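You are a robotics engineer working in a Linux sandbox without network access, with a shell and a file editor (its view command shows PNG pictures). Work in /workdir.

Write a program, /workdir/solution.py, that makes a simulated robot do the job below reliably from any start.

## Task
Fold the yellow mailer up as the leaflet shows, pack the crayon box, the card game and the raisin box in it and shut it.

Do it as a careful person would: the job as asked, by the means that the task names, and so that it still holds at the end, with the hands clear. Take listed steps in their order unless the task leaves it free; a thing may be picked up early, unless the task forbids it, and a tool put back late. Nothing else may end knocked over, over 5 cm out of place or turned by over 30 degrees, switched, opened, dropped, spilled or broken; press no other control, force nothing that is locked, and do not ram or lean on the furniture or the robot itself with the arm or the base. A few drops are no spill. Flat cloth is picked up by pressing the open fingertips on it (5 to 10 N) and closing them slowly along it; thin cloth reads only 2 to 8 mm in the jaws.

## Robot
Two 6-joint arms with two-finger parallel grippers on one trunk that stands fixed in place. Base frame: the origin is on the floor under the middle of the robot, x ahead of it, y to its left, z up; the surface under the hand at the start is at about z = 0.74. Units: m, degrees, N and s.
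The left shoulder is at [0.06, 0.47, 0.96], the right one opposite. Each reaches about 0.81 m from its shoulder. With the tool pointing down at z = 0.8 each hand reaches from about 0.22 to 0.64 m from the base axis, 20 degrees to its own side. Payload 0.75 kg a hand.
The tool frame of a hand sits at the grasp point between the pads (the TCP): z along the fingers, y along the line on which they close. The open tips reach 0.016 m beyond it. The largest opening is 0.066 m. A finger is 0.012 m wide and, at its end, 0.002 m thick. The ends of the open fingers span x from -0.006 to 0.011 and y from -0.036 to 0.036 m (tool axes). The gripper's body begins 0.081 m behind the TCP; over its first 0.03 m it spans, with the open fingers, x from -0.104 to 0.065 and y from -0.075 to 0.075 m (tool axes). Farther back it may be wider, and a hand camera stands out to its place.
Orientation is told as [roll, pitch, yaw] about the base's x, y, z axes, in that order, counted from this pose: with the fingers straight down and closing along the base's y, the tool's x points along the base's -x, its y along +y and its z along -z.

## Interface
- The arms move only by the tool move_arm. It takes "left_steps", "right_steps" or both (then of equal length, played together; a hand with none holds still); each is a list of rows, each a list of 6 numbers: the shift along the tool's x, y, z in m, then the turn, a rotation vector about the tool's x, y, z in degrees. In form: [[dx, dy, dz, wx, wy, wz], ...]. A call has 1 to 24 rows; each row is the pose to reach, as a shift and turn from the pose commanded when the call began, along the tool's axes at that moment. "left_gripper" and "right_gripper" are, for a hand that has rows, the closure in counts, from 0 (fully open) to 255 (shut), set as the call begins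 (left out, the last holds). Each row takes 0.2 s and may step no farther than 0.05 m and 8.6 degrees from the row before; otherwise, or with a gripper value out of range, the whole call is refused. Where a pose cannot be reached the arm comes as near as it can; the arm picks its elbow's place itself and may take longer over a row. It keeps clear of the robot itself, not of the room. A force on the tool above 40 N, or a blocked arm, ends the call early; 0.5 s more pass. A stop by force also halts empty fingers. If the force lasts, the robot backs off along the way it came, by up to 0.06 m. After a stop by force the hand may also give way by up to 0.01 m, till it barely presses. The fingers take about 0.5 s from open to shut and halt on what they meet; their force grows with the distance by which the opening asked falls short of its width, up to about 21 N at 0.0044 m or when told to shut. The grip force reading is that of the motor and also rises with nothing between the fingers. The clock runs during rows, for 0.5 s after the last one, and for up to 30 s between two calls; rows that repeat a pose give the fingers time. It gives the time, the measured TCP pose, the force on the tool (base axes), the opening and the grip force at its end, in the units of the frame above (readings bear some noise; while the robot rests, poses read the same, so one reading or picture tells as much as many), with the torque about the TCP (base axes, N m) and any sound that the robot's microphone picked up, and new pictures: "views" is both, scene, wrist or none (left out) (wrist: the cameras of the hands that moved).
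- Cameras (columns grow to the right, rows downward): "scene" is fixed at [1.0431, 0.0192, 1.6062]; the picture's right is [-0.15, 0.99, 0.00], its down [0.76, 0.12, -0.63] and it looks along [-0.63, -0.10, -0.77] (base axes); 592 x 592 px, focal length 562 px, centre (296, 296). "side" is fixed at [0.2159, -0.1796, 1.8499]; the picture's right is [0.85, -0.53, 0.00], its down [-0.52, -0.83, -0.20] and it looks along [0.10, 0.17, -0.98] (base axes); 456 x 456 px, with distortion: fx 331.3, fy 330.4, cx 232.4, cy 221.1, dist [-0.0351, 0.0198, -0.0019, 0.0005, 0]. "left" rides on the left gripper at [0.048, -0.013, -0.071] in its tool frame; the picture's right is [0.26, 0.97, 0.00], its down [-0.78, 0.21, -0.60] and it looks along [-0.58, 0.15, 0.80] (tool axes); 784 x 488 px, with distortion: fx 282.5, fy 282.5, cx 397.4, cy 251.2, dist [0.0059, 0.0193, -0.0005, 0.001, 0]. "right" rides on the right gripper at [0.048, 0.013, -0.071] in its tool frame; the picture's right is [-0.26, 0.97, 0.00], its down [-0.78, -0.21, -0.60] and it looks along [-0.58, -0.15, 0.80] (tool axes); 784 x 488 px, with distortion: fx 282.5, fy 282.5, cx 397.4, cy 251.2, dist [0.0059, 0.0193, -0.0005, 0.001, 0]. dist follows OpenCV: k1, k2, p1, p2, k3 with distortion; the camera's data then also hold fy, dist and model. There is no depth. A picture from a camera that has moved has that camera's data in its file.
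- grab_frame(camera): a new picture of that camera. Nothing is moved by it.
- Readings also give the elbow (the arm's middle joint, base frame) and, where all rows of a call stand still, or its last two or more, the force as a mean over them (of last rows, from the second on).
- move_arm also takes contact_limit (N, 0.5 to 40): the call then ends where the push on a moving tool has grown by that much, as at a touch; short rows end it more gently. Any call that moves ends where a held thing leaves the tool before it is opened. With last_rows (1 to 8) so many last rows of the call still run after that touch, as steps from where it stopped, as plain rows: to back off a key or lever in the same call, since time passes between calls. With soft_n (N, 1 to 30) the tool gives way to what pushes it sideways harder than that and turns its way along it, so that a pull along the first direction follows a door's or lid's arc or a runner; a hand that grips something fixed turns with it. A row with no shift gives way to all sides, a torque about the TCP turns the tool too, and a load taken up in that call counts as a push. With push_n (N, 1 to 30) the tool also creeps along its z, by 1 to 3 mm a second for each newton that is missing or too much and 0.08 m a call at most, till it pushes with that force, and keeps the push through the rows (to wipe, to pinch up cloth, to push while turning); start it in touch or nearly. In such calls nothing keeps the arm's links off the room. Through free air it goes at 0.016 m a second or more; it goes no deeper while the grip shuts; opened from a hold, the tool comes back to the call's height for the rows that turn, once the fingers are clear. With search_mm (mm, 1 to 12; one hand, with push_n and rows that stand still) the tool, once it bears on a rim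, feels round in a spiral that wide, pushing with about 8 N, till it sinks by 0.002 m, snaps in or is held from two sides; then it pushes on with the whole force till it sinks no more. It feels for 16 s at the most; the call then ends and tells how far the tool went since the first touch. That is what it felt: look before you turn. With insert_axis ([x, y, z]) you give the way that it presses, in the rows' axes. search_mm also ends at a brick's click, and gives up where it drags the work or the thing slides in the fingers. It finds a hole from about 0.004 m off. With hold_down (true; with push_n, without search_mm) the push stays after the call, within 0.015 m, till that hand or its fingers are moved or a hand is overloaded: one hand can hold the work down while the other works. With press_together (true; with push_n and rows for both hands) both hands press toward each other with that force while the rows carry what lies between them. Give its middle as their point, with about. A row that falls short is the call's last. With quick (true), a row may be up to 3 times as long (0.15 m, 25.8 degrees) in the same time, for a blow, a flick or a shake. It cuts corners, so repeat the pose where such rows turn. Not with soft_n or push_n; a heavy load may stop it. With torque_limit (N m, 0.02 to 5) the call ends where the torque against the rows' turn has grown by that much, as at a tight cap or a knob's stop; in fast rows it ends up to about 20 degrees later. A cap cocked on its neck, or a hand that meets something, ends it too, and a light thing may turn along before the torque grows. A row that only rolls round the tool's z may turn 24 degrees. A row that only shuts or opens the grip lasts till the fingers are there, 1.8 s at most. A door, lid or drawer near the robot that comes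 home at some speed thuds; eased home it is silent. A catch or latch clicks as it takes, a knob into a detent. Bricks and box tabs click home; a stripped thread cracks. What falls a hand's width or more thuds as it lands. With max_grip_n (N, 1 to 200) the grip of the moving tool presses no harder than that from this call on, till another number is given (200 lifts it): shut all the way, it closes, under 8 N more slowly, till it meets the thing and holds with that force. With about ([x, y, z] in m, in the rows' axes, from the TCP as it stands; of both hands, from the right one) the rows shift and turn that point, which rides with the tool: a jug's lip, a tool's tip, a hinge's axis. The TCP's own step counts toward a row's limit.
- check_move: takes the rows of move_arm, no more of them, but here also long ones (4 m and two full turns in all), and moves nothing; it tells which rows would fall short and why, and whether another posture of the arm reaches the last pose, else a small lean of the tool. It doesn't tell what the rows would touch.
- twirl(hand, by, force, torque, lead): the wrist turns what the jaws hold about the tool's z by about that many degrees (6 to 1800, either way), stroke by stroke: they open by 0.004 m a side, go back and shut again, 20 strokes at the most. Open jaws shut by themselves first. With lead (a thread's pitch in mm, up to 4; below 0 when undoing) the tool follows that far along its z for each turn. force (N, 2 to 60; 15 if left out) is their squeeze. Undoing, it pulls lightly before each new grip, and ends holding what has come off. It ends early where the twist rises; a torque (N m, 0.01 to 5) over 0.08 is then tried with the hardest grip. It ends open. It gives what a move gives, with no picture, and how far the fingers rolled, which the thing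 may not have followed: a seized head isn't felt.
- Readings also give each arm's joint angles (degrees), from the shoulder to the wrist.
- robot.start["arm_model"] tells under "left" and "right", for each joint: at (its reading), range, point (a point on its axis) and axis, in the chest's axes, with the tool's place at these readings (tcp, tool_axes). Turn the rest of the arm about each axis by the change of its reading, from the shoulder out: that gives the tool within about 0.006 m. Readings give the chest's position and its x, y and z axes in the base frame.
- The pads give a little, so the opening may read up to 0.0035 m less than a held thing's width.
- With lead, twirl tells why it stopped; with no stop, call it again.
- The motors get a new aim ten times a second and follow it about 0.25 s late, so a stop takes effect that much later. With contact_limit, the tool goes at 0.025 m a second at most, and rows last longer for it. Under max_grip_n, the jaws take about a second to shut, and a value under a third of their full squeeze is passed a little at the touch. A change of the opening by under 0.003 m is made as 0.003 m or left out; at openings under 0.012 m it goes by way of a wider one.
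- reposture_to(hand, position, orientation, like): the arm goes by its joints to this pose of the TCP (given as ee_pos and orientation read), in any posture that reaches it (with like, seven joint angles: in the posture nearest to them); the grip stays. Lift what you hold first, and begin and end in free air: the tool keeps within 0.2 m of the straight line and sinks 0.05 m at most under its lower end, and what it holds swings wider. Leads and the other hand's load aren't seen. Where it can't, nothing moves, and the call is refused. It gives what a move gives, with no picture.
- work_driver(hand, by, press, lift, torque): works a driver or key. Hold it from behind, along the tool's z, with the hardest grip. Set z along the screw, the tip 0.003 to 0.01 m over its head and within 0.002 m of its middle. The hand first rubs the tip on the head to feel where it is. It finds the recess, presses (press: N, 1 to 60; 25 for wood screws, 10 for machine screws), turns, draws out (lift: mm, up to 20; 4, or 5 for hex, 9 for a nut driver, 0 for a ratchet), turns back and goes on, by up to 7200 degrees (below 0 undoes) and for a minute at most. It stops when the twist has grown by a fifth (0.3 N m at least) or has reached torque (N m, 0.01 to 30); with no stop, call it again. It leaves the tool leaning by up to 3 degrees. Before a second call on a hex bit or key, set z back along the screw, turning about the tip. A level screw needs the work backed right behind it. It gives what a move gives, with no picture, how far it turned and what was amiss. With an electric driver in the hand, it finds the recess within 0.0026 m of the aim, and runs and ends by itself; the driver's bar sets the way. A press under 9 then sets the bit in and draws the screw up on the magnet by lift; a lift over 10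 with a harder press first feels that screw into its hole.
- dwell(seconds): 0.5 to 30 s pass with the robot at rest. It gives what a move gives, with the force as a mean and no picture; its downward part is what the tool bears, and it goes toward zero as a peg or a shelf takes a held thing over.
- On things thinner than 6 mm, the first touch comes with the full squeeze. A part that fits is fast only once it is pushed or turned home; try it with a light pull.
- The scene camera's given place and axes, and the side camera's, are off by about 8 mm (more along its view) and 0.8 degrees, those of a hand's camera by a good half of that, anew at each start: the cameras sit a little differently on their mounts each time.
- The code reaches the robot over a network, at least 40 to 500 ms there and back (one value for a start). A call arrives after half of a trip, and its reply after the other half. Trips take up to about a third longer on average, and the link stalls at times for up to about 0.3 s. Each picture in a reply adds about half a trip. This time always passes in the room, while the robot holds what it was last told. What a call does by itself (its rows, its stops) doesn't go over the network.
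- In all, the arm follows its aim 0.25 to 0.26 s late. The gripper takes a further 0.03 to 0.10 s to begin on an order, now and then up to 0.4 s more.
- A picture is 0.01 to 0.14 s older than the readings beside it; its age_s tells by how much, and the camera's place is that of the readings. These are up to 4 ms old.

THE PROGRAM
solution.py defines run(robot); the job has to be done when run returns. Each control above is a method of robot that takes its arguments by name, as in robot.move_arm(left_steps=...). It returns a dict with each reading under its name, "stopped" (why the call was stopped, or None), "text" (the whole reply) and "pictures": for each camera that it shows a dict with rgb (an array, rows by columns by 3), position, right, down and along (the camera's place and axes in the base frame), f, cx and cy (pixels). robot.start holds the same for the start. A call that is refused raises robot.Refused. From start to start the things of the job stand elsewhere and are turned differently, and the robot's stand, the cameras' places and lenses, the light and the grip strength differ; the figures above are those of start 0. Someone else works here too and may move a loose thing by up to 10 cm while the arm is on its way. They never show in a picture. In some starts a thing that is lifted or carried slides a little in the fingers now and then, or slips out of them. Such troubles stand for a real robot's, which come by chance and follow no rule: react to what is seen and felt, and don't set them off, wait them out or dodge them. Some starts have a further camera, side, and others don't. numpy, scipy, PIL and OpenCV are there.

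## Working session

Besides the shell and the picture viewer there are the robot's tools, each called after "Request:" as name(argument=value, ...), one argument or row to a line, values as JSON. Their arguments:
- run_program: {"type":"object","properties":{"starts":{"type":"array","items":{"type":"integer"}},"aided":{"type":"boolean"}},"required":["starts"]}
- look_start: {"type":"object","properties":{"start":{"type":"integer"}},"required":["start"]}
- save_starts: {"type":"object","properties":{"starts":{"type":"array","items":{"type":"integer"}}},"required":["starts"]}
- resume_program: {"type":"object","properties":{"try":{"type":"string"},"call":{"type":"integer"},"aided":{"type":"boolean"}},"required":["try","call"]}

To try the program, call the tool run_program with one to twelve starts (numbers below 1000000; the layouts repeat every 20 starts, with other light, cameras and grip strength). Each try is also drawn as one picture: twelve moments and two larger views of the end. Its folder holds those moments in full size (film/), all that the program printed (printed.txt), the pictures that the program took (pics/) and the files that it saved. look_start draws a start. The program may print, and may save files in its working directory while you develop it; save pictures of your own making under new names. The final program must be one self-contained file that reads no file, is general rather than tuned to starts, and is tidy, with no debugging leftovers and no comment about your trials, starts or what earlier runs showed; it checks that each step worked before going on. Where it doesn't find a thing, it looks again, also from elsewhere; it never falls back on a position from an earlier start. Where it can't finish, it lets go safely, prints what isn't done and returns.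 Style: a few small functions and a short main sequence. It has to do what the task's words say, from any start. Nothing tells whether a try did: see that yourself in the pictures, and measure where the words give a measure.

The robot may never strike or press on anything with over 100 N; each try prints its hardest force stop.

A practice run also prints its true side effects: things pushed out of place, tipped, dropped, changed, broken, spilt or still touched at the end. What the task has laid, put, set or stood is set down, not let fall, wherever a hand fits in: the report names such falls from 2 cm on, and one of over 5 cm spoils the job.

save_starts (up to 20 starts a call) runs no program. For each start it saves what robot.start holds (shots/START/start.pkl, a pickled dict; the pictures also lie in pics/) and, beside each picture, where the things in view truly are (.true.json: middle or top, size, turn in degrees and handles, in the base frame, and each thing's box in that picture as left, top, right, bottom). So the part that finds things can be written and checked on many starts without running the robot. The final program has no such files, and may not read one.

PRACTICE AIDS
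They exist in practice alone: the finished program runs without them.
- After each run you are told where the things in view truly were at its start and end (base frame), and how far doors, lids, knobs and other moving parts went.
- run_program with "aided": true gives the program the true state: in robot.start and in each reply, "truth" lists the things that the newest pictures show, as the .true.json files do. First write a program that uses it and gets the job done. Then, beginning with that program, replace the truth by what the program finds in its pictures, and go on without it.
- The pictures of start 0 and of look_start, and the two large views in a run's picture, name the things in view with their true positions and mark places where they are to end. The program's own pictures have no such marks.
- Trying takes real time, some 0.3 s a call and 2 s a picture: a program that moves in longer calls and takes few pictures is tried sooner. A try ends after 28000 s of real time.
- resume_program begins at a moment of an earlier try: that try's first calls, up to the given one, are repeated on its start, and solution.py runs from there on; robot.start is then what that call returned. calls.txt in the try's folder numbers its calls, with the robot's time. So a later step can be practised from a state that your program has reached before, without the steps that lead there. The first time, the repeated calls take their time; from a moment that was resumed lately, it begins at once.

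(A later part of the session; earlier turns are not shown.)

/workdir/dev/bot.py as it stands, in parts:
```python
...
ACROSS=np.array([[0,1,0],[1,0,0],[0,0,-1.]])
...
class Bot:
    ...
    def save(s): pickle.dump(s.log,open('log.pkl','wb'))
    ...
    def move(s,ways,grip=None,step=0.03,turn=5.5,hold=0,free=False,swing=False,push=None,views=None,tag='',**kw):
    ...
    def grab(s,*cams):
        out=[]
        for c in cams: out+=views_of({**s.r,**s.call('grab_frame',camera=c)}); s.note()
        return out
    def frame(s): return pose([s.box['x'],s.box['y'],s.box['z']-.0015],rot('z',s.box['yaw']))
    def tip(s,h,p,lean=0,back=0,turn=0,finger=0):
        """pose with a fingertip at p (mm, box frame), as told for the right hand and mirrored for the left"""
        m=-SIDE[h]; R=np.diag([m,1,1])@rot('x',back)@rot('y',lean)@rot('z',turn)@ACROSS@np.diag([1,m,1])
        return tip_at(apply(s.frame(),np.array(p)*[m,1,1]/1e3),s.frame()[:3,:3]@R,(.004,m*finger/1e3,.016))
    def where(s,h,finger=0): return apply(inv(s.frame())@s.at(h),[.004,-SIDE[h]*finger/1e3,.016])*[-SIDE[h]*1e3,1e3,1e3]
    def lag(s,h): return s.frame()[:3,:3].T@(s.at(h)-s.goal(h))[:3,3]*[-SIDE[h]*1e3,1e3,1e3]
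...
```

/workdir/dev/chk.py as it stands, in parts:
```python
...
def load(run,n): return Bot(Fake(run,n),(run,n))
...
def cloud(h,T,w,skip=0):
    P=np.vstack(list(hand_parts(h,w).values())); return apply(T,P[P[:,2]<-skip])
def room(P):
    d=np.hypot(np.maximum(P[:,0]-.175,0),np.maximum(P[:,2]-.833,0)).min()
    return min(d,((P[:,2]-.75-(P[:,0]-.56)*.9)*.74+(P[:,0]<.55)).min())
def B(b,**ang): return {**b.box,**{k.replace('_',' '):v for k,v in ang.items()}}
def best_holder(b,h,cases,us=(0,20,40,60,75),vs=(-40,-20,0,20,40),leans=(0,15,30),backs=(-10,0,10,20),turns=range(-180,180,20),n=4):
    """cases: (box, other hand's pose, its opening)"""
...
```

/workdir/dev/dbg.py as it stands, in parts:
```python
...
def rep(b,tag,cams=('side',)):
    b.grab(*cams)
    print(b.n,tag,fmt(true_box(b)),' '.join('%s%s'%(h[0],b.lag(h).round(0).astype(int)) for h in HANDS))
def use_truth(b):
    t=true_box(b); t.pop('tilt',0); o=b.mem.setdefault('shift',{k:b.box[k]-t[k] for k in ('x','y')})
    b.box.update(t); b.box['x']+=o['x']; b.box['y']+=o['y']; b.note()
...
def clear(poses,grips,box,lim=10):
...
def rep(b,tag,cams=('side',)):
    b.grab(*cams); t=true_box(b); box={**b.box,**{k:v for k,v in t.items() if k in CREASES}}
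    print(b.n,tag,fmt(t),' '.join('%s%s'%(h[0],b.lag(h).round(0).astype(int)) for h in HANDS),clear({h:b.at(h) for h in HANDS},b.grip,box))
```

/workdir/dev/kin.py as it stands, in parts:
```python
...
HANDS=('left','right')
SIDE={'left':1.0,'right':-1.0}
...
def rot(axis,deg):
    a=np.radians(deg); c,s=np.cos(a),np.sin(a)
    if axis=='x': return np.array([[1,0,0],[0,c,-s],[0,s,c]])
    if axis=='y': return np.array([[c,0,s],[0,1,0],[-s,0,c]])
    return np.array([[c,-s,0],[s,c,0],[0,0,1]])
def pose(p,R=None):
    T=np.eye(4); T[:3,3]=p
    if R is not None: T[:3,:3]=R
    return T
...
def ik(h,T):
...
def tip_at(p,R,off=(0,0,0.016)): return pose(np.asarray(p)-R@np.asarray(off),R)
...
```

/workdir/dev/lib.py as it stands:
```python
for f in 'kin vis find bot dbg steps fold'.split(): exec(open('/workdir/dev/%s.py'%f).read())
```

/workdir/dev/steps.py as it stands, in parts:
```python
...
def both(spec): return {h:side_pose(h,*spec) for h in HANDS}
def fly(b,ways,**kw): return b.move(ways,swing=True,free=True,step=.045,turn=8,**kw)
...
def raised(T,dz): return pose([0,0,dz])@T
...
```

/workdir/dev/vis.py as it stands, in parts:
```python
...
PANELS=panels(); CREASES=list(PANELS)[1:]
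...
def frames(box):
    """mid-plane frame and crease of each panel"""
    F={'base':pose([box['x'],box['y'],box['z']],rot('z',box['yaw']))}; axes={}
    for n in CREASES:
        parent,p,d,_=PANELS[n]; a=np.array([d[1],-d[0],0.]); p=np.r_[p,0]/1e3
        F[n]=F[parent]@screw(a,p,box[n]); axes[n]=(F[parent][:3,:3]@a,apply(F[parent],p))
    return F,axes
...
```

```bash
cd /workdir/dev; python3 - <<'E'
s=open('bot.py').read()
a=s.index("    def tip(s"); c=s.index("    def where(s")
s=s[:a]+'''    def tip(s,h,p,lean=0,back=0,turn=0,finger=0,head=0,on='base',**folds):
        """pose with a fingertip at p (mm in the flat blank) riding on a panel, as told for the right hand and mirrored for the left"""
        m=-SIDE[h]; R=np.diag([m,1,1])@rot('z',head)@rot('x',back)@rot('y',lean)@rot('z',turn)@ACROSS@np.diag([1,m,1])
        F=frames({**s.box,**{crease(h,k):a for k,a in folds.items()}})[0][crease(h,on)]
        return F@tip_at((np.array(p)*[m,1,1]-[0,0,1.5])/1e3,R,(.004,m*finger/1e3,.016))
'''+s[c:]
s+='''def crease(h,name): name=name.replace('_wall','').replace('_',' '); return name if name in PANELS else h+' '+name
'''
open('bot.py','w').write(s)
E
cat > fold.py <<'E'
def other(h): return HANDS[h=='left']
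def cs(a): return np.array([np.cos(np.radians(a)),np.sin(np.radians(a))])
def hold(b,h,u,v,lean=15,back=0,turn=0,force=11):
    T=b.tip(h,(u,v,3),lean,back,turn)
    fly(b,{h:raised(T,.04)},grip={h:0})
    b.move({h:raised(T,-.0015)},step=.015,hold=1)
    b.move({h:b.at(h)},hold=1,push={h:(0,0,-force)})
def let_go(b,h,dz=.05): b.move({h:[b.at(h),raised(b.at(h),dz)]},step=.02)
def pry(b,h,hinge,out,length,first,side=1,**tilt):
    """starts a flat flap by the friction of one finger on its edge; gives the finger's pose for a place out from the hinge and up"""
    out=np.r_[out,0]; at=lambda r,z,gap=60:b.tip(h,np.r_[hinge,z]+r*out,finger=side*gap/2,**tilt)
    fly(b,{h:at(length+7,22)},grip={h:.06})
    for stages in (((np.linspace(0,first,5)[1:],0,4.5),),(((10,20,30),0,4),((40,50),1,2.5),((62,75),6,0))):
        b.move({h:at(length+7,-1.5)},step=.012,hold=1)
        z=b.where(h,side*30)[2]
        b.move({h:at(length,z)},step=.004,hold=1,push={h:b.force(h,-4.5*out-[0,0,3])})
        print('  pry',h,'z %.1f'%z,np.round(b.r[h+'_contact_force']),(b.where(h,side*30)-np.r_[hinge,0]-length*out).round(1))
        for angles,short,force in stages:
            b.move({h:[at(*((length-short)*cs(a)+[0,z])) for a in angles]},step=.006,push={h:b.force(h,-force*out)})
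        rep(b,'  a%d'%angles[-1])
        if len(stages)==1: b.move({h:[at(length+8,length*cs(first)[1]),at(length+8,10)]},step=.015)
    return at
def fold_back_ear(b,h):
    at=pry(b,h,(94.8,85),(1,0),52.2,30,lean=10)
    b.move({h:[at(6,35,45),at(-16,33,30)]},grip={h:.03},step=.012,hold=1); rep(b,'115')
def ear_grip(b,h,wall,ear,slant,finger=0): return b.tip(h,(129,86,1.5),90,0,0,finger,slant,'back_ear',back_wall=wall,back_ear=ear)
def raise_back(b,h,far):
    """turns the back wall up by its ear and, half way, slides the box out from the robot"""
    k=other(h); crank=lambda *angles:[ear_grip(b,h,a,75,43) for a in angles]
    b.move({h:crank(0)},step=.012,turn=7,hold=1)
    b.move({},grip={h:0},hold=2); print('pinch',b.r[h+'_width'],b.r[h+'_finger_force'])
    b.move({h:crank(14,28,42,55)},step=.01); rep(b,'55')
    shift=pose(b.frame()[:3,1]*far); b.box['x']+=shift[0,3]; b.box['y']+=shift[1,3]
    b.move({h:crank(55),k:shift@b.at(k)},step=.015,hold=1,push={k:b.force(k,(0,2,-3))}); rep(b,'slid')
    b.move({h:crank(68,80,92),k:b.at(k)},step=.01,hold=1,push={k:(0,0,-8)}); rep(b,'92')
    b.move({h:crank(75,55,38)},step=.012)
    b.move({},grip={h:.03},hold=2)
    b.move({h:b.at(h)@pose([0,0,-.05])})
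def fold_front(b,h):
    at=pry(b,h,(28,-56.5),(0,-1),64.5,30,-1,back=10,turn=90)
    b.move({h:[at(8,46,50),at(-27,43,40)]},grip={h:.04},step=.012,hold=1); rep(b,'120')
    b.move({h:[at(15,50,40),at(42,55,40),at(42,90,40)]},step=.02)
def front_fork(b,h,ear,up=0): return b.tip(h,(126+up*.42,-94-up*.9,1.5),90,0,180,0,-65,'front_ear',front_ear=ear)
def fold_front_ear(b,h):
    fly(b,{h:front_fork(b,h,0,45)},grip={h:.04})
    b.move({h:front_fork(b,h,0)},step=.02)
    b.move({h:[front_fork(b,h,a) for a in (0,20,40,60,80,95,110)]},grip={h:.014},turn=8,hold=1); rep(b,'ear')
    b.move({h:[front_fork(b,h,a) for a in (85,58)]+[front_fork(b,h,58,45)]},turn=8)
def fold_side(b,h):
    at=pry(b,h,(166.7,0),(1,0),66,50,lean=10)
    for way in (((0,45),(-14,38)),((-26,42),(-38,51)),((-52,55),(-67,52)),((-85,48),)):
        b.move({h:[at(*p) for p in way]},step=.012,hold=1); rep(b,'side%d'%way[-1][0])
    b.move({h:[at(-50,55),at(-10,60),at(5,135)]},step=.02)
E
python3 - <<'E'
exec(open('chk.py').read())
b=load('024_start16',107); b.box.update(x=.37,y=0,yaw=-90,back=29,**{'left back ear':54,'right back ear':54})
h='right'
A=lambda r,z,gap=60:b.tip(h,(28,-56.5-r,z),finger=-gap/2,back=10,turn=90)
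S=lambda r,z,gap=60:b.tip(h,(166.7+r,0,z),finger=gap/2,lean=10)
c1=[(dict(b.box),A(70,0),.06),(B(b,front=120),A(-27,43,40),.04)]
b.box['front']=58
c2=[(B(b,right_front_ear=a),front_fork(b,h,a,up),.014) for a,up in ((0,45),(0,0),(60,0),(110,0))]
b.box['right front ear']=55
c3=[(dict(b.box),S(70,0),.06),(B(b,right_outer=105,right_top=14,right_inner=14,right_back_ear=100,right_front_ear=100),S(-85,48),.06)]
for box,T,w in c1+c2+c3: print(ik(h,T).round(0),'%.0f'%(room(cloud(h,T,w))*1e3),clear({h:T},{h:w},box,12))
best_holder(b,'left',c1+c2+c3,us=(20,40,60,75),vs=(-20,0,20),backs=(-10,0,10))
print(); best_holder(b,'left',[(B(b,left_outer=50,left_top=15,left_inner=15,left_front_ear=55),c[1],c[2]) for c in c2+c3],us=(20,40,60,75),vs=(-20,0,20),backs=(-10,0,10))
E
```

```text
[ 68.  41.  89. -13.  47. 167.] 7 r.rail~plate:7
[ 59.  42.  76. -10.  57. 154.] 101 
[  65.   12.  141. -127.   18.  -90.] 0 r.rail~plate:0
[  62.   22.  136. -139.   20.  -78.] 0 r.rail~plate:0
[ 54.  24. 112.  -2.  28.  82.] 71 
[ 61.  37.  87. -13.  61.  50.] 70 
[  36.   29.  114.   15.   33. -156.] 87 
[  51.   38.   83.    8.   51. -133.] 101 r.fing~RI:4
(75, 0, 30, 0, 80) [114.  23.  31.] [-43.  38. 103. -53.  28. -97.]
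(75, 0, 30, 0, 100) [116.  21.  27.] [-42.  38. 103. -52.  28. -78.]
(75, 20, 15, 0, 80) [135.  19.  20.] [ -46.   41.   90.  -17.   40. -134.]
(75, 20, 30, 0, 60) [131.  20.  30.] [ -41.   39.  100.  -50.   30. -120.]

(60, 20, 15, -10, -120) [160.  11.  13.] [-44.  48.  75. -22.  55.  27.]
(75, 20, 0, 0, -120) [137.  19.   6.] [-50.  48.  74.   0.  58.  10.]
(60, 20, 15, 0, -120) [137.   9.   7.] [-47.  44.  84. -15.  42.  23.]
(75, 20, 0, -10, -120) [161.  23.   6.] [-47.  53.  64.  -8.  70.  16.]
```

```bash
cd /workdir/dev; python3 - <<'E'
s=open('fold.py').read()
a=s.index("def front_fork")
s=s[:a]+'''def fold_front_ear(b,h):
    fly(b,{h:b.tip(h,(130,-116,85))},grip={h:0})
    b.move({h:[b.tip(h,(u,v,z)) for u,v,z in ((130,-116,28),(131,-85,28),(124,-58,30),(104,-44,34),(82,-42,34))]},step=.015,hold=1); rep(b,'ear')
    b.move({h:[b.tip(h,p) for p in ((105,-46,36),(135,-60,45),(150,-60,85))]},step=.02)
def fold_side(b,h):
    at=pry(b,h,(166.7,0),(1,0),66,50,lean=10)
    for way in (((0,45),(-14,38)),((-26,42),(-38,51)),((-52,55),(-67,52)),((-80,48),)):
        b.move({h:[at(*p,50) for p in way]},grip={h:.05},step=.012,hold=1); rep(b,'side%d'%way[-1][0])
    b.move({h:[at(-50,55,50),at(-10,60,50),at(5,135,50)]},step=.02)
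'''
open('fold.py','w').write(s)
E
python3 - <<'E'
exec(open('chk.py').read())
b=load('024_start16',107); b.box.update(x=.385,y=0,yaw=-90,back=29,**{'left back ear':54,'right back ear':54})
h='right'
A=lambda r,z,gap=60:b.tip(h,(28,-56.5-r,z),finger=-gap/2,back=10,turn=90)
S=lambda r,z,gap=60:b.tip(h,(166.7+r,0,z),finger=gap/2,lean=10)
c1=[(dict(b.box),A(70,0),.06),(B(b,front=120),A(-27,43,40),.04)]
b.box['front']=58
c2=[(B(b,right_front_ear=a),b.tip(h,p),.0) for a,p in ((0,(130,-116,28)),(110,(82,-42,34)))]
b.box['right front ear']=55
c3=[(dict(b.box),S(70,0),.06),(B(b,right_outer=100,right_top=8,right_inner=8,right_back_ear=100,right_front_ear=100),S(-80,48,50),.05)]
for box,T,w in c1+c2+c3: print(ik(h,T).round(0),'%.0f'%(room(cloud(h,T,w))*1e3),clear({h:T},{h:w},box,12))
best_holder(b,'left',c1+c2+c3,us=(20,40,60,75),vs=(-20,0,20),backs=(-10,0,10))
print(); best_holder(b,'left',[(B(b,left_outer=50,left_top=15,left_inner=15,left_front_ear=70,left_back_ear=70),c[1],c[2]) for c in c2+c3],us=(20,30,40,50,60,75),vs=(-30,-15,0,15,30),leans=(0,10,20),backs=(-15,0,15))
E
```

```text
[ 66.  42.  87. -12.  48. 165.] 21 
[ 58.  44.  73. -10.  58. 153.] 115 
[  59.   27.  109.    0.   44. -121.] 31 
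[  54.   38.   87.    0.   55. -126.] 71 r.fing~RFE:2
[  35.   30.  111.   15.   34. -157.] 102 
[  49.   38.   83.    8.   52. -136.] 114 
(75, 0, 30, 0, 80) [129.  23.  31.] [-41.  39. 100. -50.  29. -99.]
(75, 0, 30, 0, 100) [131.  21.  27.] [-41.  39. 100. -50.  29. -79.]
(75, 20, 15, 0, 80) [150.  19.  20.] [ -44.   43.   86.  -16.   41. -133.]
(75, 20, 30, 0, 60) [146.  20.  30.] [ -40.   41.   96.  -47.   32. -121.]

(60, 30, 10, -15, -140) [203.  15.  16.] [-42.  57.  57. -19.  71.   3.]
(50, 30, 10, -15, 120) [191.  12.  29.] [-43.  58.  56. -19.  71. -97.]
(50, 30, 20, 0, -120) [161.  12.  17.] [-44.  46.  80. -22.  41.  30.]
(60, 0, 0, -15, 140) [171.  11.  12.] [-47.  57.  56. -11.  77. -83.]
```

```bash
cd /workdir/dev; cat > e1.py <<'E'
HIGH=(.36,-.2,.96,80,25,75)
def peek(b,tag):
    fly(b,both(HIGH),hold=1); rep(b,tag,('side','scene','left','right')); use_truth(b)
def run(robot):
    b=Bot(robot,('024_start16',107))
    try:
        b.grab('scene'); use_truth(b); b.box.update(back=29)
        hold(b,'left',68,10,22,0,80); fold_front(b,'right'); use_truth(b); rep(b,'front'); fold_front_ear(b,'right'); fold_side(b,'right')
        let_go(b,'left',.12); peek(b,'half')
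        hold(b,'right',50,30,20,0,-120); rep(b,'held'); fold_front_ear(b,'left'); fold_side(b,'left')
        let_go(b,'right',.12); peek(b,'all')
    finally: b.save()
E
sed -i 's/fly(b,{h:raised(T,.04)},grip={h:0})/fly(b,{h:raised(T,.11)},grip={h:0})/; s/b.move({h:raised(T,-.0015)},step=.015,hold=1)/b.move({h:[raised(T,.02),raised(T,.005),raised(T,-.0015)]},hold=1)/' fold.py; sed -i 's/    fly(b,{h:at(length+7,22)},grip={h:.06})/    fly(b,{h:at(length+7,90)},grip={h:.06}); b.move({h:at(length+7,15)},free=True)/' fold.py; ./mk e1.py
```

```text
(no output)
```

Request:
resume_program(
  try="024_start16",
  call=107,
  aided=true,
)

```text
start 16: the program ran to its end; ended at 323 s after 90 calls; force stops 0; side effects: none; picture: runs/025_start16/film.png
truly, at the start (base frame, m): yellow mailer middle [0.35, 0.145, 0.741], turned 146.0 degrees; crayon box middle [0.357, 0.363, 0.748], turned -25.0 degrees; yellow mailer inside top [0.348, 0.142, 0.743], turned 146.0 degrees; card game middle [0.551, -0.341, 0.749], turned -67.0 degrees; raisin box middle [0.368, -0.368, 0.749], turned 21.0 degrees; yellow mailer front wall middle [0.4, 0.219, 0.741], turned to 0.0 degrees (shut 90.0, open 0.0); yellow mailer left lid wing middle [0.344, -0.064, 0.741], turned to 0.0 degrees (shut 90.0, open 0.0); yellow mailer right front ear middle [0.299, 0.284, 0.741], turned to -0.0 degrees (shut 90.0, open 0.0); yellow mailer right outer wall middle [0.241, 0.218, 0.741], turned to -0.0 degrees (shut 90.0, open 0.0); yellow mailer left front ear middle [0.499, 0.151, 0.741], turned to -0.0 degrees (shut 90.0, open 0.0); yellow mailer back wall middle [0.301, 0.071, 0.741], turned to -0.0 degrees (shut 90.0, open 0.0); yellow mailer tuck flap middle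 [0.206, -0.072, 0.741], turned to -0.0 degrees (shut 90.0, open 0.0); yellow mailer left outer wall middle [0.459, 0.072, 0.741], turned to -0.0 degrees (shut 90.0, open 0.0); yellow mailer right wall top middle [0.211, 0.238, 0.741], turned to -0.0 degrees (shut 90.0, open 0.0); yellow mailer lid middle [0.252, -0.002, 0.741], turned to -0.0 degrees (shut 90.0, open 0.0); yellow mailer right back ear middle [0.202, 0.139, 0.741], turned to 0.0 degrees (shut 90.0, open 0.0)
truly, at the end (base frame, m): yellow mailer middle [0.384, -0.003, 0.742], turned -84.0 degrees; crayon box middle [0.357, 0.363, 0.748], turned -25.0 degrees; yellow mailer inside top [0.388, -0.002, 0.743], turned -84.0 degrees; card game middle [0.551, -0.341, 0.749], turned -67.0 degrees; raisin box middle [0.368, -0.368, 0.749], turned 21.0 degrees; yellow mailer left inner wall middle [0.366, 0.163, 0.797], turned to 63.6 degrees (shut 90.0, open 0.0); yellow mailer right inner wall middle [0.401, -0.167, 0.799], turned to 67.7 degrees (shut 90.0, open 0.0); yellow mailer left wall top middle [0.366, 0.16, 0.763], turned to 7.5 degrees (shut 90.0, open 0.0); yellow mailer right wall top middle [0.401, -0.164, 0.766], turned to 1.4 degrees (shut 90.0, open 0.0); yellow mailer right outer wall middle [0.397, -0.131, 0.753], turned to 21.0 degrees (shut 90.0, open 0.0); yellow mailer left outer wall middle [0.37, 0.126, 0.752], turned to 18.0 degrees (shut 90.0, open 0.0); yellow mailer left back ear middle [0.448, 0.114, 0.773], turned to 53.9 degrees (shut 90.0, open 0.0); yellow mailer right front ear middle [0.309, -0.131, 0.742], turned to 0.0 degrees (shut 90.0, open 0.0); yellow mailer right back ear middle [0.471, -0.104, 0.773], turned to 54.6 degrees (shut 90.0, open 0.0); yellow mailer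 left front ear middle [0.284, 0.107, 0.742], turned to 0.1 degrees (shut 90.0, open 0.0); yellow mailer left lid wing middle [0.537, 0.125, 0.791], turned to -1.2 degrees (shut 90.0, open 0.0)
truly, parts that move: yellow mailer front wall turns from 90 (shut) to 0 (open) degrees: 0 at the start, 0 to 1 on the way, 0.6 at the end; yellow mailer left lid wing turns from 90 (shut) to 0 (open) degrees: 0 at the start, -1.2 to 0 on the way, -1.2 at the end; yellow mailer right front ear turns from 90 (shut) to 0 (open) degrees: -0 at the start, -0 to -0 on the way, 0 at the end; yellow mailer right outer wall turns from 90 (shut) to 0 (open) degrees: -0 at the start, -0 to 52 on the way, 21 at the end; yellow mailer left front ear turns from 90 (shut) to 0 (open) degrees: -0 at the start, -0 to 0.1 on the way, 0.1 at the end; yellow mailer back wall turns from 90 (shut) to 0 (open) degrees: -0 at the start, -0 to 83.1 on the way, 25 at the end; yellow mailer tuck flap turns from 90 (shut) to 0 (open) degrees: -0 at the start, -0 to -0 on the way, -0 at the end; yellow mailer left outer wall turns from 90 (shut) to 0 (open) degrees: -0 at the start, -0 to 47.9 on the way, 18 at the end
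  pry right z 1.8 [-10.  -8.   9.] [1.6 4.  1.8]
117   a30 front=1 back=30 LBE=54 LW=-1 | 381 1 -86 t0 l[4 2 0] r[10 29  3] 
  pry right z 1.9 [-8. -9.  9.] [ 7.  18.5  1.9]
124   a75 back=30 LBE=54 LW=-1 RBE=54 | 384 2 -84 t0 l[5 3 0] r[ 0 -1 -1] 
126 120 back=30 LBE=54 RBE=54 | 384 2 -84 t0 l[5 3 0] r[0 0 0] hands:23
128 front back=30 lid=-1 LBE=54 LW=-1 | 384 2 -84 t0 l[4 4 0] r[ 0 -2 -1] 
132 ear back=30 LBE=54 RBE=54 | 384 2 -84 t0 l[4 3 0] r[ 0 -2  0] 
  pry right z -0.1 [ -8. -14.  12.] [ 0.5 -0.4  0.3]
139   a50 back=30 LBE=54 RBE=54 RT=10 RI=53 | 384 3 -84 t0 l[5 4 0] r[-9  1  9] 
  pry right z -0.1 [ -4. -11.   8.] [-3.8 -0.5  0.6]
146   a75 back=30 LBE=54 RBE=54 RO=10 RT=11 RI=49 | 384 3 -84 t0 l[5 4 0] r[ 5  1 -2] 
148 side-14 back=30 LBE=54 RBE=54 RT=11 RI=103 | 384 3 -84 t0 l[5 4 0] r[ 4  3 -1] 
150 side-38 back=30 LBE=54 RBE=54 RO=10 RT=10 RI=116 | 384 3 -84 t0 l[5 4 0] r[ 7  3 -2] 
152 side-67 back=25 LBE=54 RBE=76 RO=31 RT=10 RI=121 | 384 3 -84 t0 l[5 4 0] r[3 4 8] 
154 side-80 back=24 LBE=54 RBE=98 RO=52 RT=10 RI=120 | 384 3 -84 t0 l[5 4 0] r[-4  3 12] 
161 half LBE=54 LW=-1 RBE=55 RO=21 RT=1 RI=68 | 384 4 -84 t0 l[-2 -1  0] r[ 1  1 -1] 
165 held back=26 lid=-1 LBE=54 RBE=55 RO=21 RT=1 RI=68 | 385 3 -84 t0 l[-2 -1  0] r[ 2 -1 -1] 
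168 ear back=26 LBE=54 RBE=55 RO=21 RT=1 RI=68 | 384 3 -84 t0 l[0 1 2] r[ 2 -2 -1] hands:27
  pry left z 1.0 [-6. 13. 10.] [-2.2  0.2  1.4]
175   a50 back=26 LBE=54 LT=18 LI=39 RBE=55 RO=21 RT=1 RI=68 | 385 -1 -84 t0 l[-8  1  6] r[ 5 -2 -1] 
  pry left z 1.0 [-5.  5.  4.] [-11.8  -4.8   1.5]
182   a75 back=26 LBE=54 LO=10 LT=18 LI=40 RBE=55 RO=21 RT=1 RI=68 | 385 -1 -84 t0 l[ 4  2 -1] r[ 5 -2 -1] 
184 side-14 back=26 LBE=54 LO=2 LT=20 LI=84 RBE=55 RO=21 RT=1 RI=68 | 385 -1 -84 t0 l[5 4 0] r[ 5 -2 -1] 
186 side-38 back=26 LBE=54 LO=12 LT=18 LI=105 RBE=55 RO=21 RT=1 RI=68 | 385 -1 -84 t0 l[ 5  4 -1] r[ 5 -2 -1] 
188 side-67 back=22 LBE=71 LO=28 LT=17 LI=115 RBE=55 RO=21 RT=1 RI=68 | 385 -1 -84 t0 l[2 4 8] r[ 5 -2 -1] hands:28
190 side-80 back=21 LBE=92 LO=48 LT=16 LI=114 RBE=55 RO=21 RT=1 RI=68 | 385 -1 -84 t0 l[-5  3 13] r[ 5 -2 -1] hands:21
197 all LBE=54 LW=-1 LO=18 LT=8 LI=64 RBE=55 RO=21 RT=1 RI=68 | 384 -3 -84 t0 l[-1  1 -1] r[ 1  0 -1]
```

```bash
cd /workdir/runs; for d in 007_start5 008_start5; do echo == $d; cut -c1-170 $d/printed.txt | tail -32; done
```

```text
== 007_start5
('push', 55) RBE=45 | [0.317, 0.012, 0.742] -88.0 t0
18  r at [ 412.8 -116.8  800. ] err [ 11.8 -12.    7.9] [ 0.4 -0.5 -1.3] F [-5.3, -12.4, 7.2] w 0.0301
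('rel', 55) RBE=16 | [0.317, 0.012, 0.742] -88.0 t0
20  r at [ 413.7 -130.3  778.2] err [ 12.7 -12.7   2.8] [ 0.4 -0.6 -1.7] F [4.5, -4.0, 3.9] w 0.0304
('push', 70) RBE=61 | [0.318, 0.011, 0.742] -87.0 t0
22  r at [ 412.4 -104.6  808.3] err [11.4 -7.9 12. ] [ 1.  -0.5 -1.4] F [-3.5, -8.5, 6.9] w 0.0294
('rel', 70) RBE=17 | [0.318, 0.011, 0.742] -87.0 t0
24  r at [ 409.1 -125.7  777.1] err [ 8.1 -8.1  1.7] [ 0.3 -0.3 -1.2] F [2.0, -0.9, 2.2] w 0.0301
('push', 90) RBE=22 | [0.318, 0.011, 0.742] -87.0 t0
26  r at [400.1 -86.4 798.5] err [-0.9 -1.7  0.1] [0.  0.2 0. ] F [-6.4, -5.2, 3.4] w 0.0301
('rel', 90) RBE=17 | [0.318, 0.011, 0.742] -87.0 t0
28  r at [ 400.8 -118.4  776.8] err [-0.2 -0.8  1.4] [ 0.6 -0.2  0.1] F [2.3, 1.1, 2.7] w 0.0299
('push', 110) RBE=22 | [0.318, 0.011, 0.742] -87.0 t0
30  r at [399.  -74.6 796. ] err [-2.  -1.9 -0.3] [ 0.1 -0.3  0.1] F [-5.5, -4.3, 4.1] w 0.0301
('rel', 110) RBE=16 | [0.318, 0.011, 0.742] -87.0 t0
32  r at [ 400.4 -118.8  776.4] err [-0.6 -1.2  1. ] [0.5 0.1 0.1] F [1.5, 1.3, 3.5] w 0.0301
('push', 130) RBE=22 | [0.318, 0.011, 0.742] -87.0 t0
34  r at [400.2 -63.8 790.4] err [-0.8 -1.6  0.2] [ 0.   0.2 -0.2] F [-6.3, -5.3, 3.9] w 0.0301
('rel', 130) RBE=18 | [0.318, 0.011, 0.742] -87.0 t0
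36  r at [ 401.1 -117.4  776.7] err [0.1 0.2 1.3] [0.4 0.1 0.2] F [1.0, 1.6, 3.3] w 0.0299
('push', 150) RBE=22 | [0.318, 0.011, 0.742] -87.0 t0
38  r at [400.3 -55.9 781.8] err [-0.7 -1.5  0.9] [ 0.2  0.1 -0.3] F [-5.5, -5.3, 4.1] w 0.0301
('rel', 150) RBE=18 | [0.318, 0.011, 0.742] -87.0 t0
40  r at [ 401.4 -117.3  776.9] err [0.4 0.3 1.5] [ 0.3  0.1 -0.2] F [1.6, 1.6, 2.9] w 0.0301
wait RBE=18 | [0.318, 0.011, 0.742] -87.0 t0
42  r at [ 401.2 -117.5  776.7] err [0.2 0.1 1.3] [ 0.3  0.1 -0.2] F [1.3, 1.5, 3.2] w 0.0299
== 008_start5
off RBE=25 | [0.313, 0.011, 0.742] -90.0 t0
18  r at [ 401.6 -154.1  768. ] err [0.6 0.6 2.1] [ 0.2 -0.  -0.2] F [-5.1, -2.6, 4.1] w 0.0301
under RBE=25 | [0.313, 0.011, 0.742] -90.0 t0
20  r at [ 400.3 -118.1  766.5] err [-0.7 -0.4  0.6] [ 0.2  0.4 -0.2] F [-5.2, -3.6, 3.5] w 0.0301
('push', 60) RBE=57 | [0.313, 0.011, 0.742] -90.0 t0
22  r at [ 401.7 -104.8  789.9] err [ 0.7 -4.1 -1.2] [-0.1  0.1 -0.2] F [-0.1, -2.1, -6.3] w 0.0302
('rel', 60) RBE=28 | [0.313, 0.011, 0.742] -90.0 t0
24  r at [ 400.6 -117.2  769.6] err [-0.4 -1.   0.6] [ 0.1 -0.1 -0.1] F [0.5, 1.1, 2.2] w 0.0301
('push', 90) RBE=83 | [0.313, 0.011, 0.742] -90.0 t0
26  r at [402.1 -89.9 794.6] err [ 1.1 -5.2 -0.8] [-0.1  0.   0. ] F [-5.5, -6.1, 3.5] w 0.0301
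('rel', 90) RBE=41 | [0.313, 0.011, 0.742] -90.0 t0
28  r at [ 400.8 -116.8  770. ] err [-0.2 -0.6  1. ] [ 0.3 -0.1  0.2] F [1.9, 0.5, 2.8] w 0.0301
('push', 110) RBE=104 | [0.313, 0.011, 0.742] -90.0 t0
30  r at [401.9 -78.5 793.3] err [ 0.9 -4.7 -0.2] [ 0.   0.  -0.5] F [-5.8, -6.3, 2.5] w 0.0301
('rel', 110) RBE=52 | [0.313, 0.011, 0.742] -90.0 t0
32  r at [ 400.2 -117.9  770. ] err [-0.8 -1.7  1. ] [ 0.3 -0.1 -0.1] F [1.3, 0.9, 3.2] w 0.0301
('push', 130) RBE=124 | [0.313, 0.011, 0.742] -90.0 t0
34  r at [402.9 -68.1 788.4] err [ 1.9 -4.   0.5] [-0.1  0.  -0.4] F [-6.1, -6.4, 4.9] w 0.0301
('rel', 130) RBE=60 | [0.313, 0.011, 0.742] -90.0 t0
36  r at [ 400.2 -117.   770.9] err [-0.8 -0.8  1.9] [ 0.4 -0.2  0.1] F [1.7, 0.5, 2.9] w 0.0301
('push', 150) RBE=146 | [0.314, 0.011, 0.742] -90.0 t0
38  r at [402.4 -59.1 781.2] err [ 1.4 -2.1  1.8] [ 0.3  0.1 -0.1] F [-5.4, -6.2, 4.3] w 0.0301
('rel', 150) RBE=58 | [0.314, 0.011, 0.742] -90.0 t0
40  r at [ 400.9 -117.1  769.2] err [-0.1 -0.9  0.2] [0.3 0.1 0.1] F [1.2, 1.3, 3.5] w 0.0301
wait RBE=58 | [0.314, 0.011, 0.742] -90.0 t0
42  r at [ 400.9 -117.1  769.1] err [-0.1 -0.9  0.1] [0.3 0.1 0.1] F [1.1, 0.9, 3.1] w 0.0301
```

```bash
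cd /workdir; ls dev; ls runs | tail -8; cat dev/mk; cat dev/bot.py
```

```text
010_start2.seen
010_start3.seen
an.py
avg.npy
bot.py
chk.py
dbg.py
e1.py
e2.py
ex.py
find.py
fits.pkl
fold.py
kin.py
last
lib.py
mk
mont
steps.py
t.py
t2.py
t3.py
t4.py
t5.py
vis.py
vis0.py
018_start16
019_start16
020_start16
021_start16
022_start16
023_start16
024_start16
025_start16
#!/bin/bash
cd /workdir/dev && cat kin.py vis.py find.py bot.py dbg.py steps.py fold.py "$@" > ../solution.py
STIFF=np.array([50,265,227,10,37,10.])
ACROSS=np.array([[0,1,0],[1,0,0],[0,0,-1.]])
class Trouble(Exception): pass
class Bot:
    KEEP=('n','cmd','want','bias','dirn','grip','cal','box','mem','load')
    def __init__(s,robot,resume=None):
        s.robot=robot; s.r=robot.start; s.log=[]; s.n=0; s.cal=new_cal(); s.box=None; s.mem={}
        s.cmd={h:pose(np.array(s.r[h+'_ee_pos'])+[0,0,0.003],DOWN) for h in HANDS}
        s.want={h:s.q(h) for h in HANDS}
        s.bias={h:np.array([0,-0.75,0.5,-0.2*SIDE[h],0.55,0.2*SIDE[h]]) for h in HANDS}
        s.dirn={h:np.zeros(6) for h in HANDS}; s.load={h:np.zeros(3) for h in HANDS}
        s.grip={h:0.066 for h in HANDS}
        if resume:
            s.log=[x for x in pickle.load(open('/workdir/runs/%s/log.pkl'%resume[0],'rb')) if x['n']<=resume[1]][-1:]
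            for k in s.KEEP: setattr(s,k,copy.deepcopy(s.log[-1][k]))
            s.r={**s.log[-1]['r'],**s.r}
    def call(s,name,**kw):
        r=getattr(s.robot,name)(**kw); s.n+=1; s.r={**s.r,**r}
        return r
    def note(s,tag=''):
        r={k:v for k,v in s.r.items() if k not in('text','arm_model')}
        if s.log and s.log[-1]['n']==s.n: s.log.pop()
        s.log.append(dict(copy.deepcopy({k:getattr(s,k) for k in s.KEEP}),tag=tag,r=r))
    def save(s): pickle.dump(s.log,open('log.pkl','wb'))
    def q(s,h): return read_joints(s.r,h)
    def true(s,h,q): return fk(h,q+s.cal[h][6:])
    def at(s,h): return s.true(h,s.q(h))
    def goal(s,h): return s.true(h,s.want[h])
    def solve(s,h,T,near=None):
        off=s.cal[h][6:]; q=ik(h,T) if near is None else ik_near(h,T,near+off)
        if q is None or np.any(q-off<LIM[:,0]+2) or np.any(q-off>LIM[:,1]-2): raise Trouble('the %s hand cannot reach %s %s'%(h,T[:3,3],q))
        return q-off
    def leg(s,h,q,T,t,swing):
        if swing: return q+(s.solve(h,T)-q)*t[:,None]
        A=s.true(h,q); out=[]
        for k in t: q=s.solve(h,lerp(A,T,k),q); out.append(q)
        return np.array(out)
    def move(s,ways,grip=None,step=0.03,turn=5.5,hold=0,free=False,swing=False,push=None,views=None,tag='',**kw):
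        ways={h:(w if isinstance(w,list) else [w]) for h,w in ways.items()}; path={h:[s.want[h]] for h in ways}
        for i in range(max([len(w) for w in ways.values()],default=0)):
            to={h:w[min(i,len(w)-1)] for h,w in ways.items()}
            n=max(span(s.true(h,path[h][-1]),to[h],step,turn) for h in ways)
            for h in ways: path[h]+=list(s.leg(h,path[h][-1],to[h],np.arange(1,n+1)/n,swing))
        rows={h:[] for h in ways}; dirs={h:[] for h in ways}
        for h in ways:
            path[h]+=path[h][-1:]*hold; d=s.dirn[h]; F0=s.load[h]; F1=s.load[h]=np.array((push or {}).get(h,(0,0,0)),float)
            if np.abs(np.diff(path[h],axis=0)).max()>40: raise Trouble('the %s wrist would flip'%h)
            if free: path[h][0]=s.q(h)
            for k,(p,q) in enumerate(zip(path[h],path[h][1:])):
                d=np.clip(d+(q-p)/0.08,-1,1); F=F0+(F1-F0)*min(1,(k+1)/2)
                give=np.degrees(jac(h,q).T@np.r_[F,np.cross(fk(h,q)[:3,2]*.016,F)]/STIFF)
                d=np.where(np.abs(q-p)<.02,np.clip(d+give/.08,-1,1),d)
                rows[h].append(fk(h,q-s.bias[h]-sag(h,q)+PLAY*d+give)); dirs[h].append(d)
        N=max([len(r) for r in rows.values()],default=1+hold)
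        for h in grip or {}: rows.setdefault(h,[s.cmd[h]]*N)
        todo=[]; last=s.cmd
        for k in range(N):
            n=max(span(last[h],rows[h][k],.049,8.5) for h in rows)
            todo+=[({h:lerp(last[h],rows[h][k],(j+1)/n) for h in rows},k) for j in range(n)]; last=todo[-1][0]
        for i in range(0,len(todo),24):
            a=dict(kw); part=todo[i:i+24]; end=i+24>=len(todo)
            for h in rows:
                a[h+'_steps']=[[float(x) for x in np.r_[D[:3,3],rotvec(D[:3,:3])]] for D in (inv(s.cmd[h])@T[h] for T,_ in part)]
                if i==0 and h in (grip or {}): s.grip[h]=grip[h]; a[h+'_gripper']=counts(grip[h])
            if views and end: a['views']=views
            r=s.call('move_arm',**a); T,k=part[-1]; s.cmd.update(T)
            for h in ways: s.want[h]=path[h][k+1]; s.dirn[h]=dirs[h][k]
            if 'short' in r['text'] or r['stopped']: print('TEXT',s.n,r['stopped'],[l for l in r['text'].split('\n') if 'short' in l])
            if r['stopped'] or 'short' in r['text']:
                for h in HANDS if r['stopped'] else rows: s.cmd[h]=read_pose(s.r,h); s.want[h]=s.q(h); s.load[h]=np.zeros(3)
                s.note(tag); raise Trouble('a move was stopped: %s'%r['stopped'])
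            if free and end:
                for h in ways: s.bias[h]=s.bias[h]+0.6*np.clip(s.q(h)-s.want[h],-1,1)*(np.abs(s.dirn[h])>.99)
            s.note(tag)
        return r
    def grab(s,*cams):
        out=[]
        for c in cams: out+=views_of({**s.r,**s.call('grab_frame',camera=c)}); s.note()
        return out
    def frame(s): return pose([s.box['x'],s.box['y'],s.box['z']-.0015],rot('z',s.box['yaw']))
    def tip(s,h,p,lean=0,back=0,turn=0,finger=0,head=0,on='base',**folds):
        """pose with a fingertip at p (mm in the flat blank) riding on a panel, as told for the right hand and mirrored for the left"""
        m=-SIDE[h]; R=np.diag([m,1,1])@rot('z',head)@rot('x',back)@rot('y',lean)@rot('z',turn)@ACROSS@np.diag([1,m,1])
        F=frames({**s.box,**{crease(h,k):a for k,a in folds.items()}})[0][crease(h,on)]
        return F@tip_at((np.array(p)*[m,1,1]-[0,0,1.5])/1e3,R,(.004,m*finger/1e3,.016))
    def where(s,h,finger=0): return apply(inv(s.frame())@s.at(h),[.004,-SIDE[h]*finger/1e3,.016])*[-SIDE[h]*1e3,1e3,1e3]
    def lag(s,h): return s.frame()[:3,:3].T@(s.at(h)-s.goal(h))[:3,3]*[-SIDE[h]*1e3,1e3,1e3]
    def force(s,h,F): return s.frame()[:3,:3]@(np.array(F)*[-SIDE[h],1,1])
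def span(A,B,step,turn): return max(1,int(np.ceil(max(np.linalg.norm(A[:3,3]-B[:3,3])/step,np.linalg.norm(rotvec(A[:3,:3].T@B[:3,:3]))/turn)-1e-6)))
def read_joints(r,h):
    q=read_q(r,h); p=ik_near(h,read_pose(r,h),q)
    return q if p is None or np.abs(p-q).max()>1.5 else p
def crease(h,name): name=name.replace('_wall','').replace('_',' '); return name if name in PANELS else h+' '+name
```

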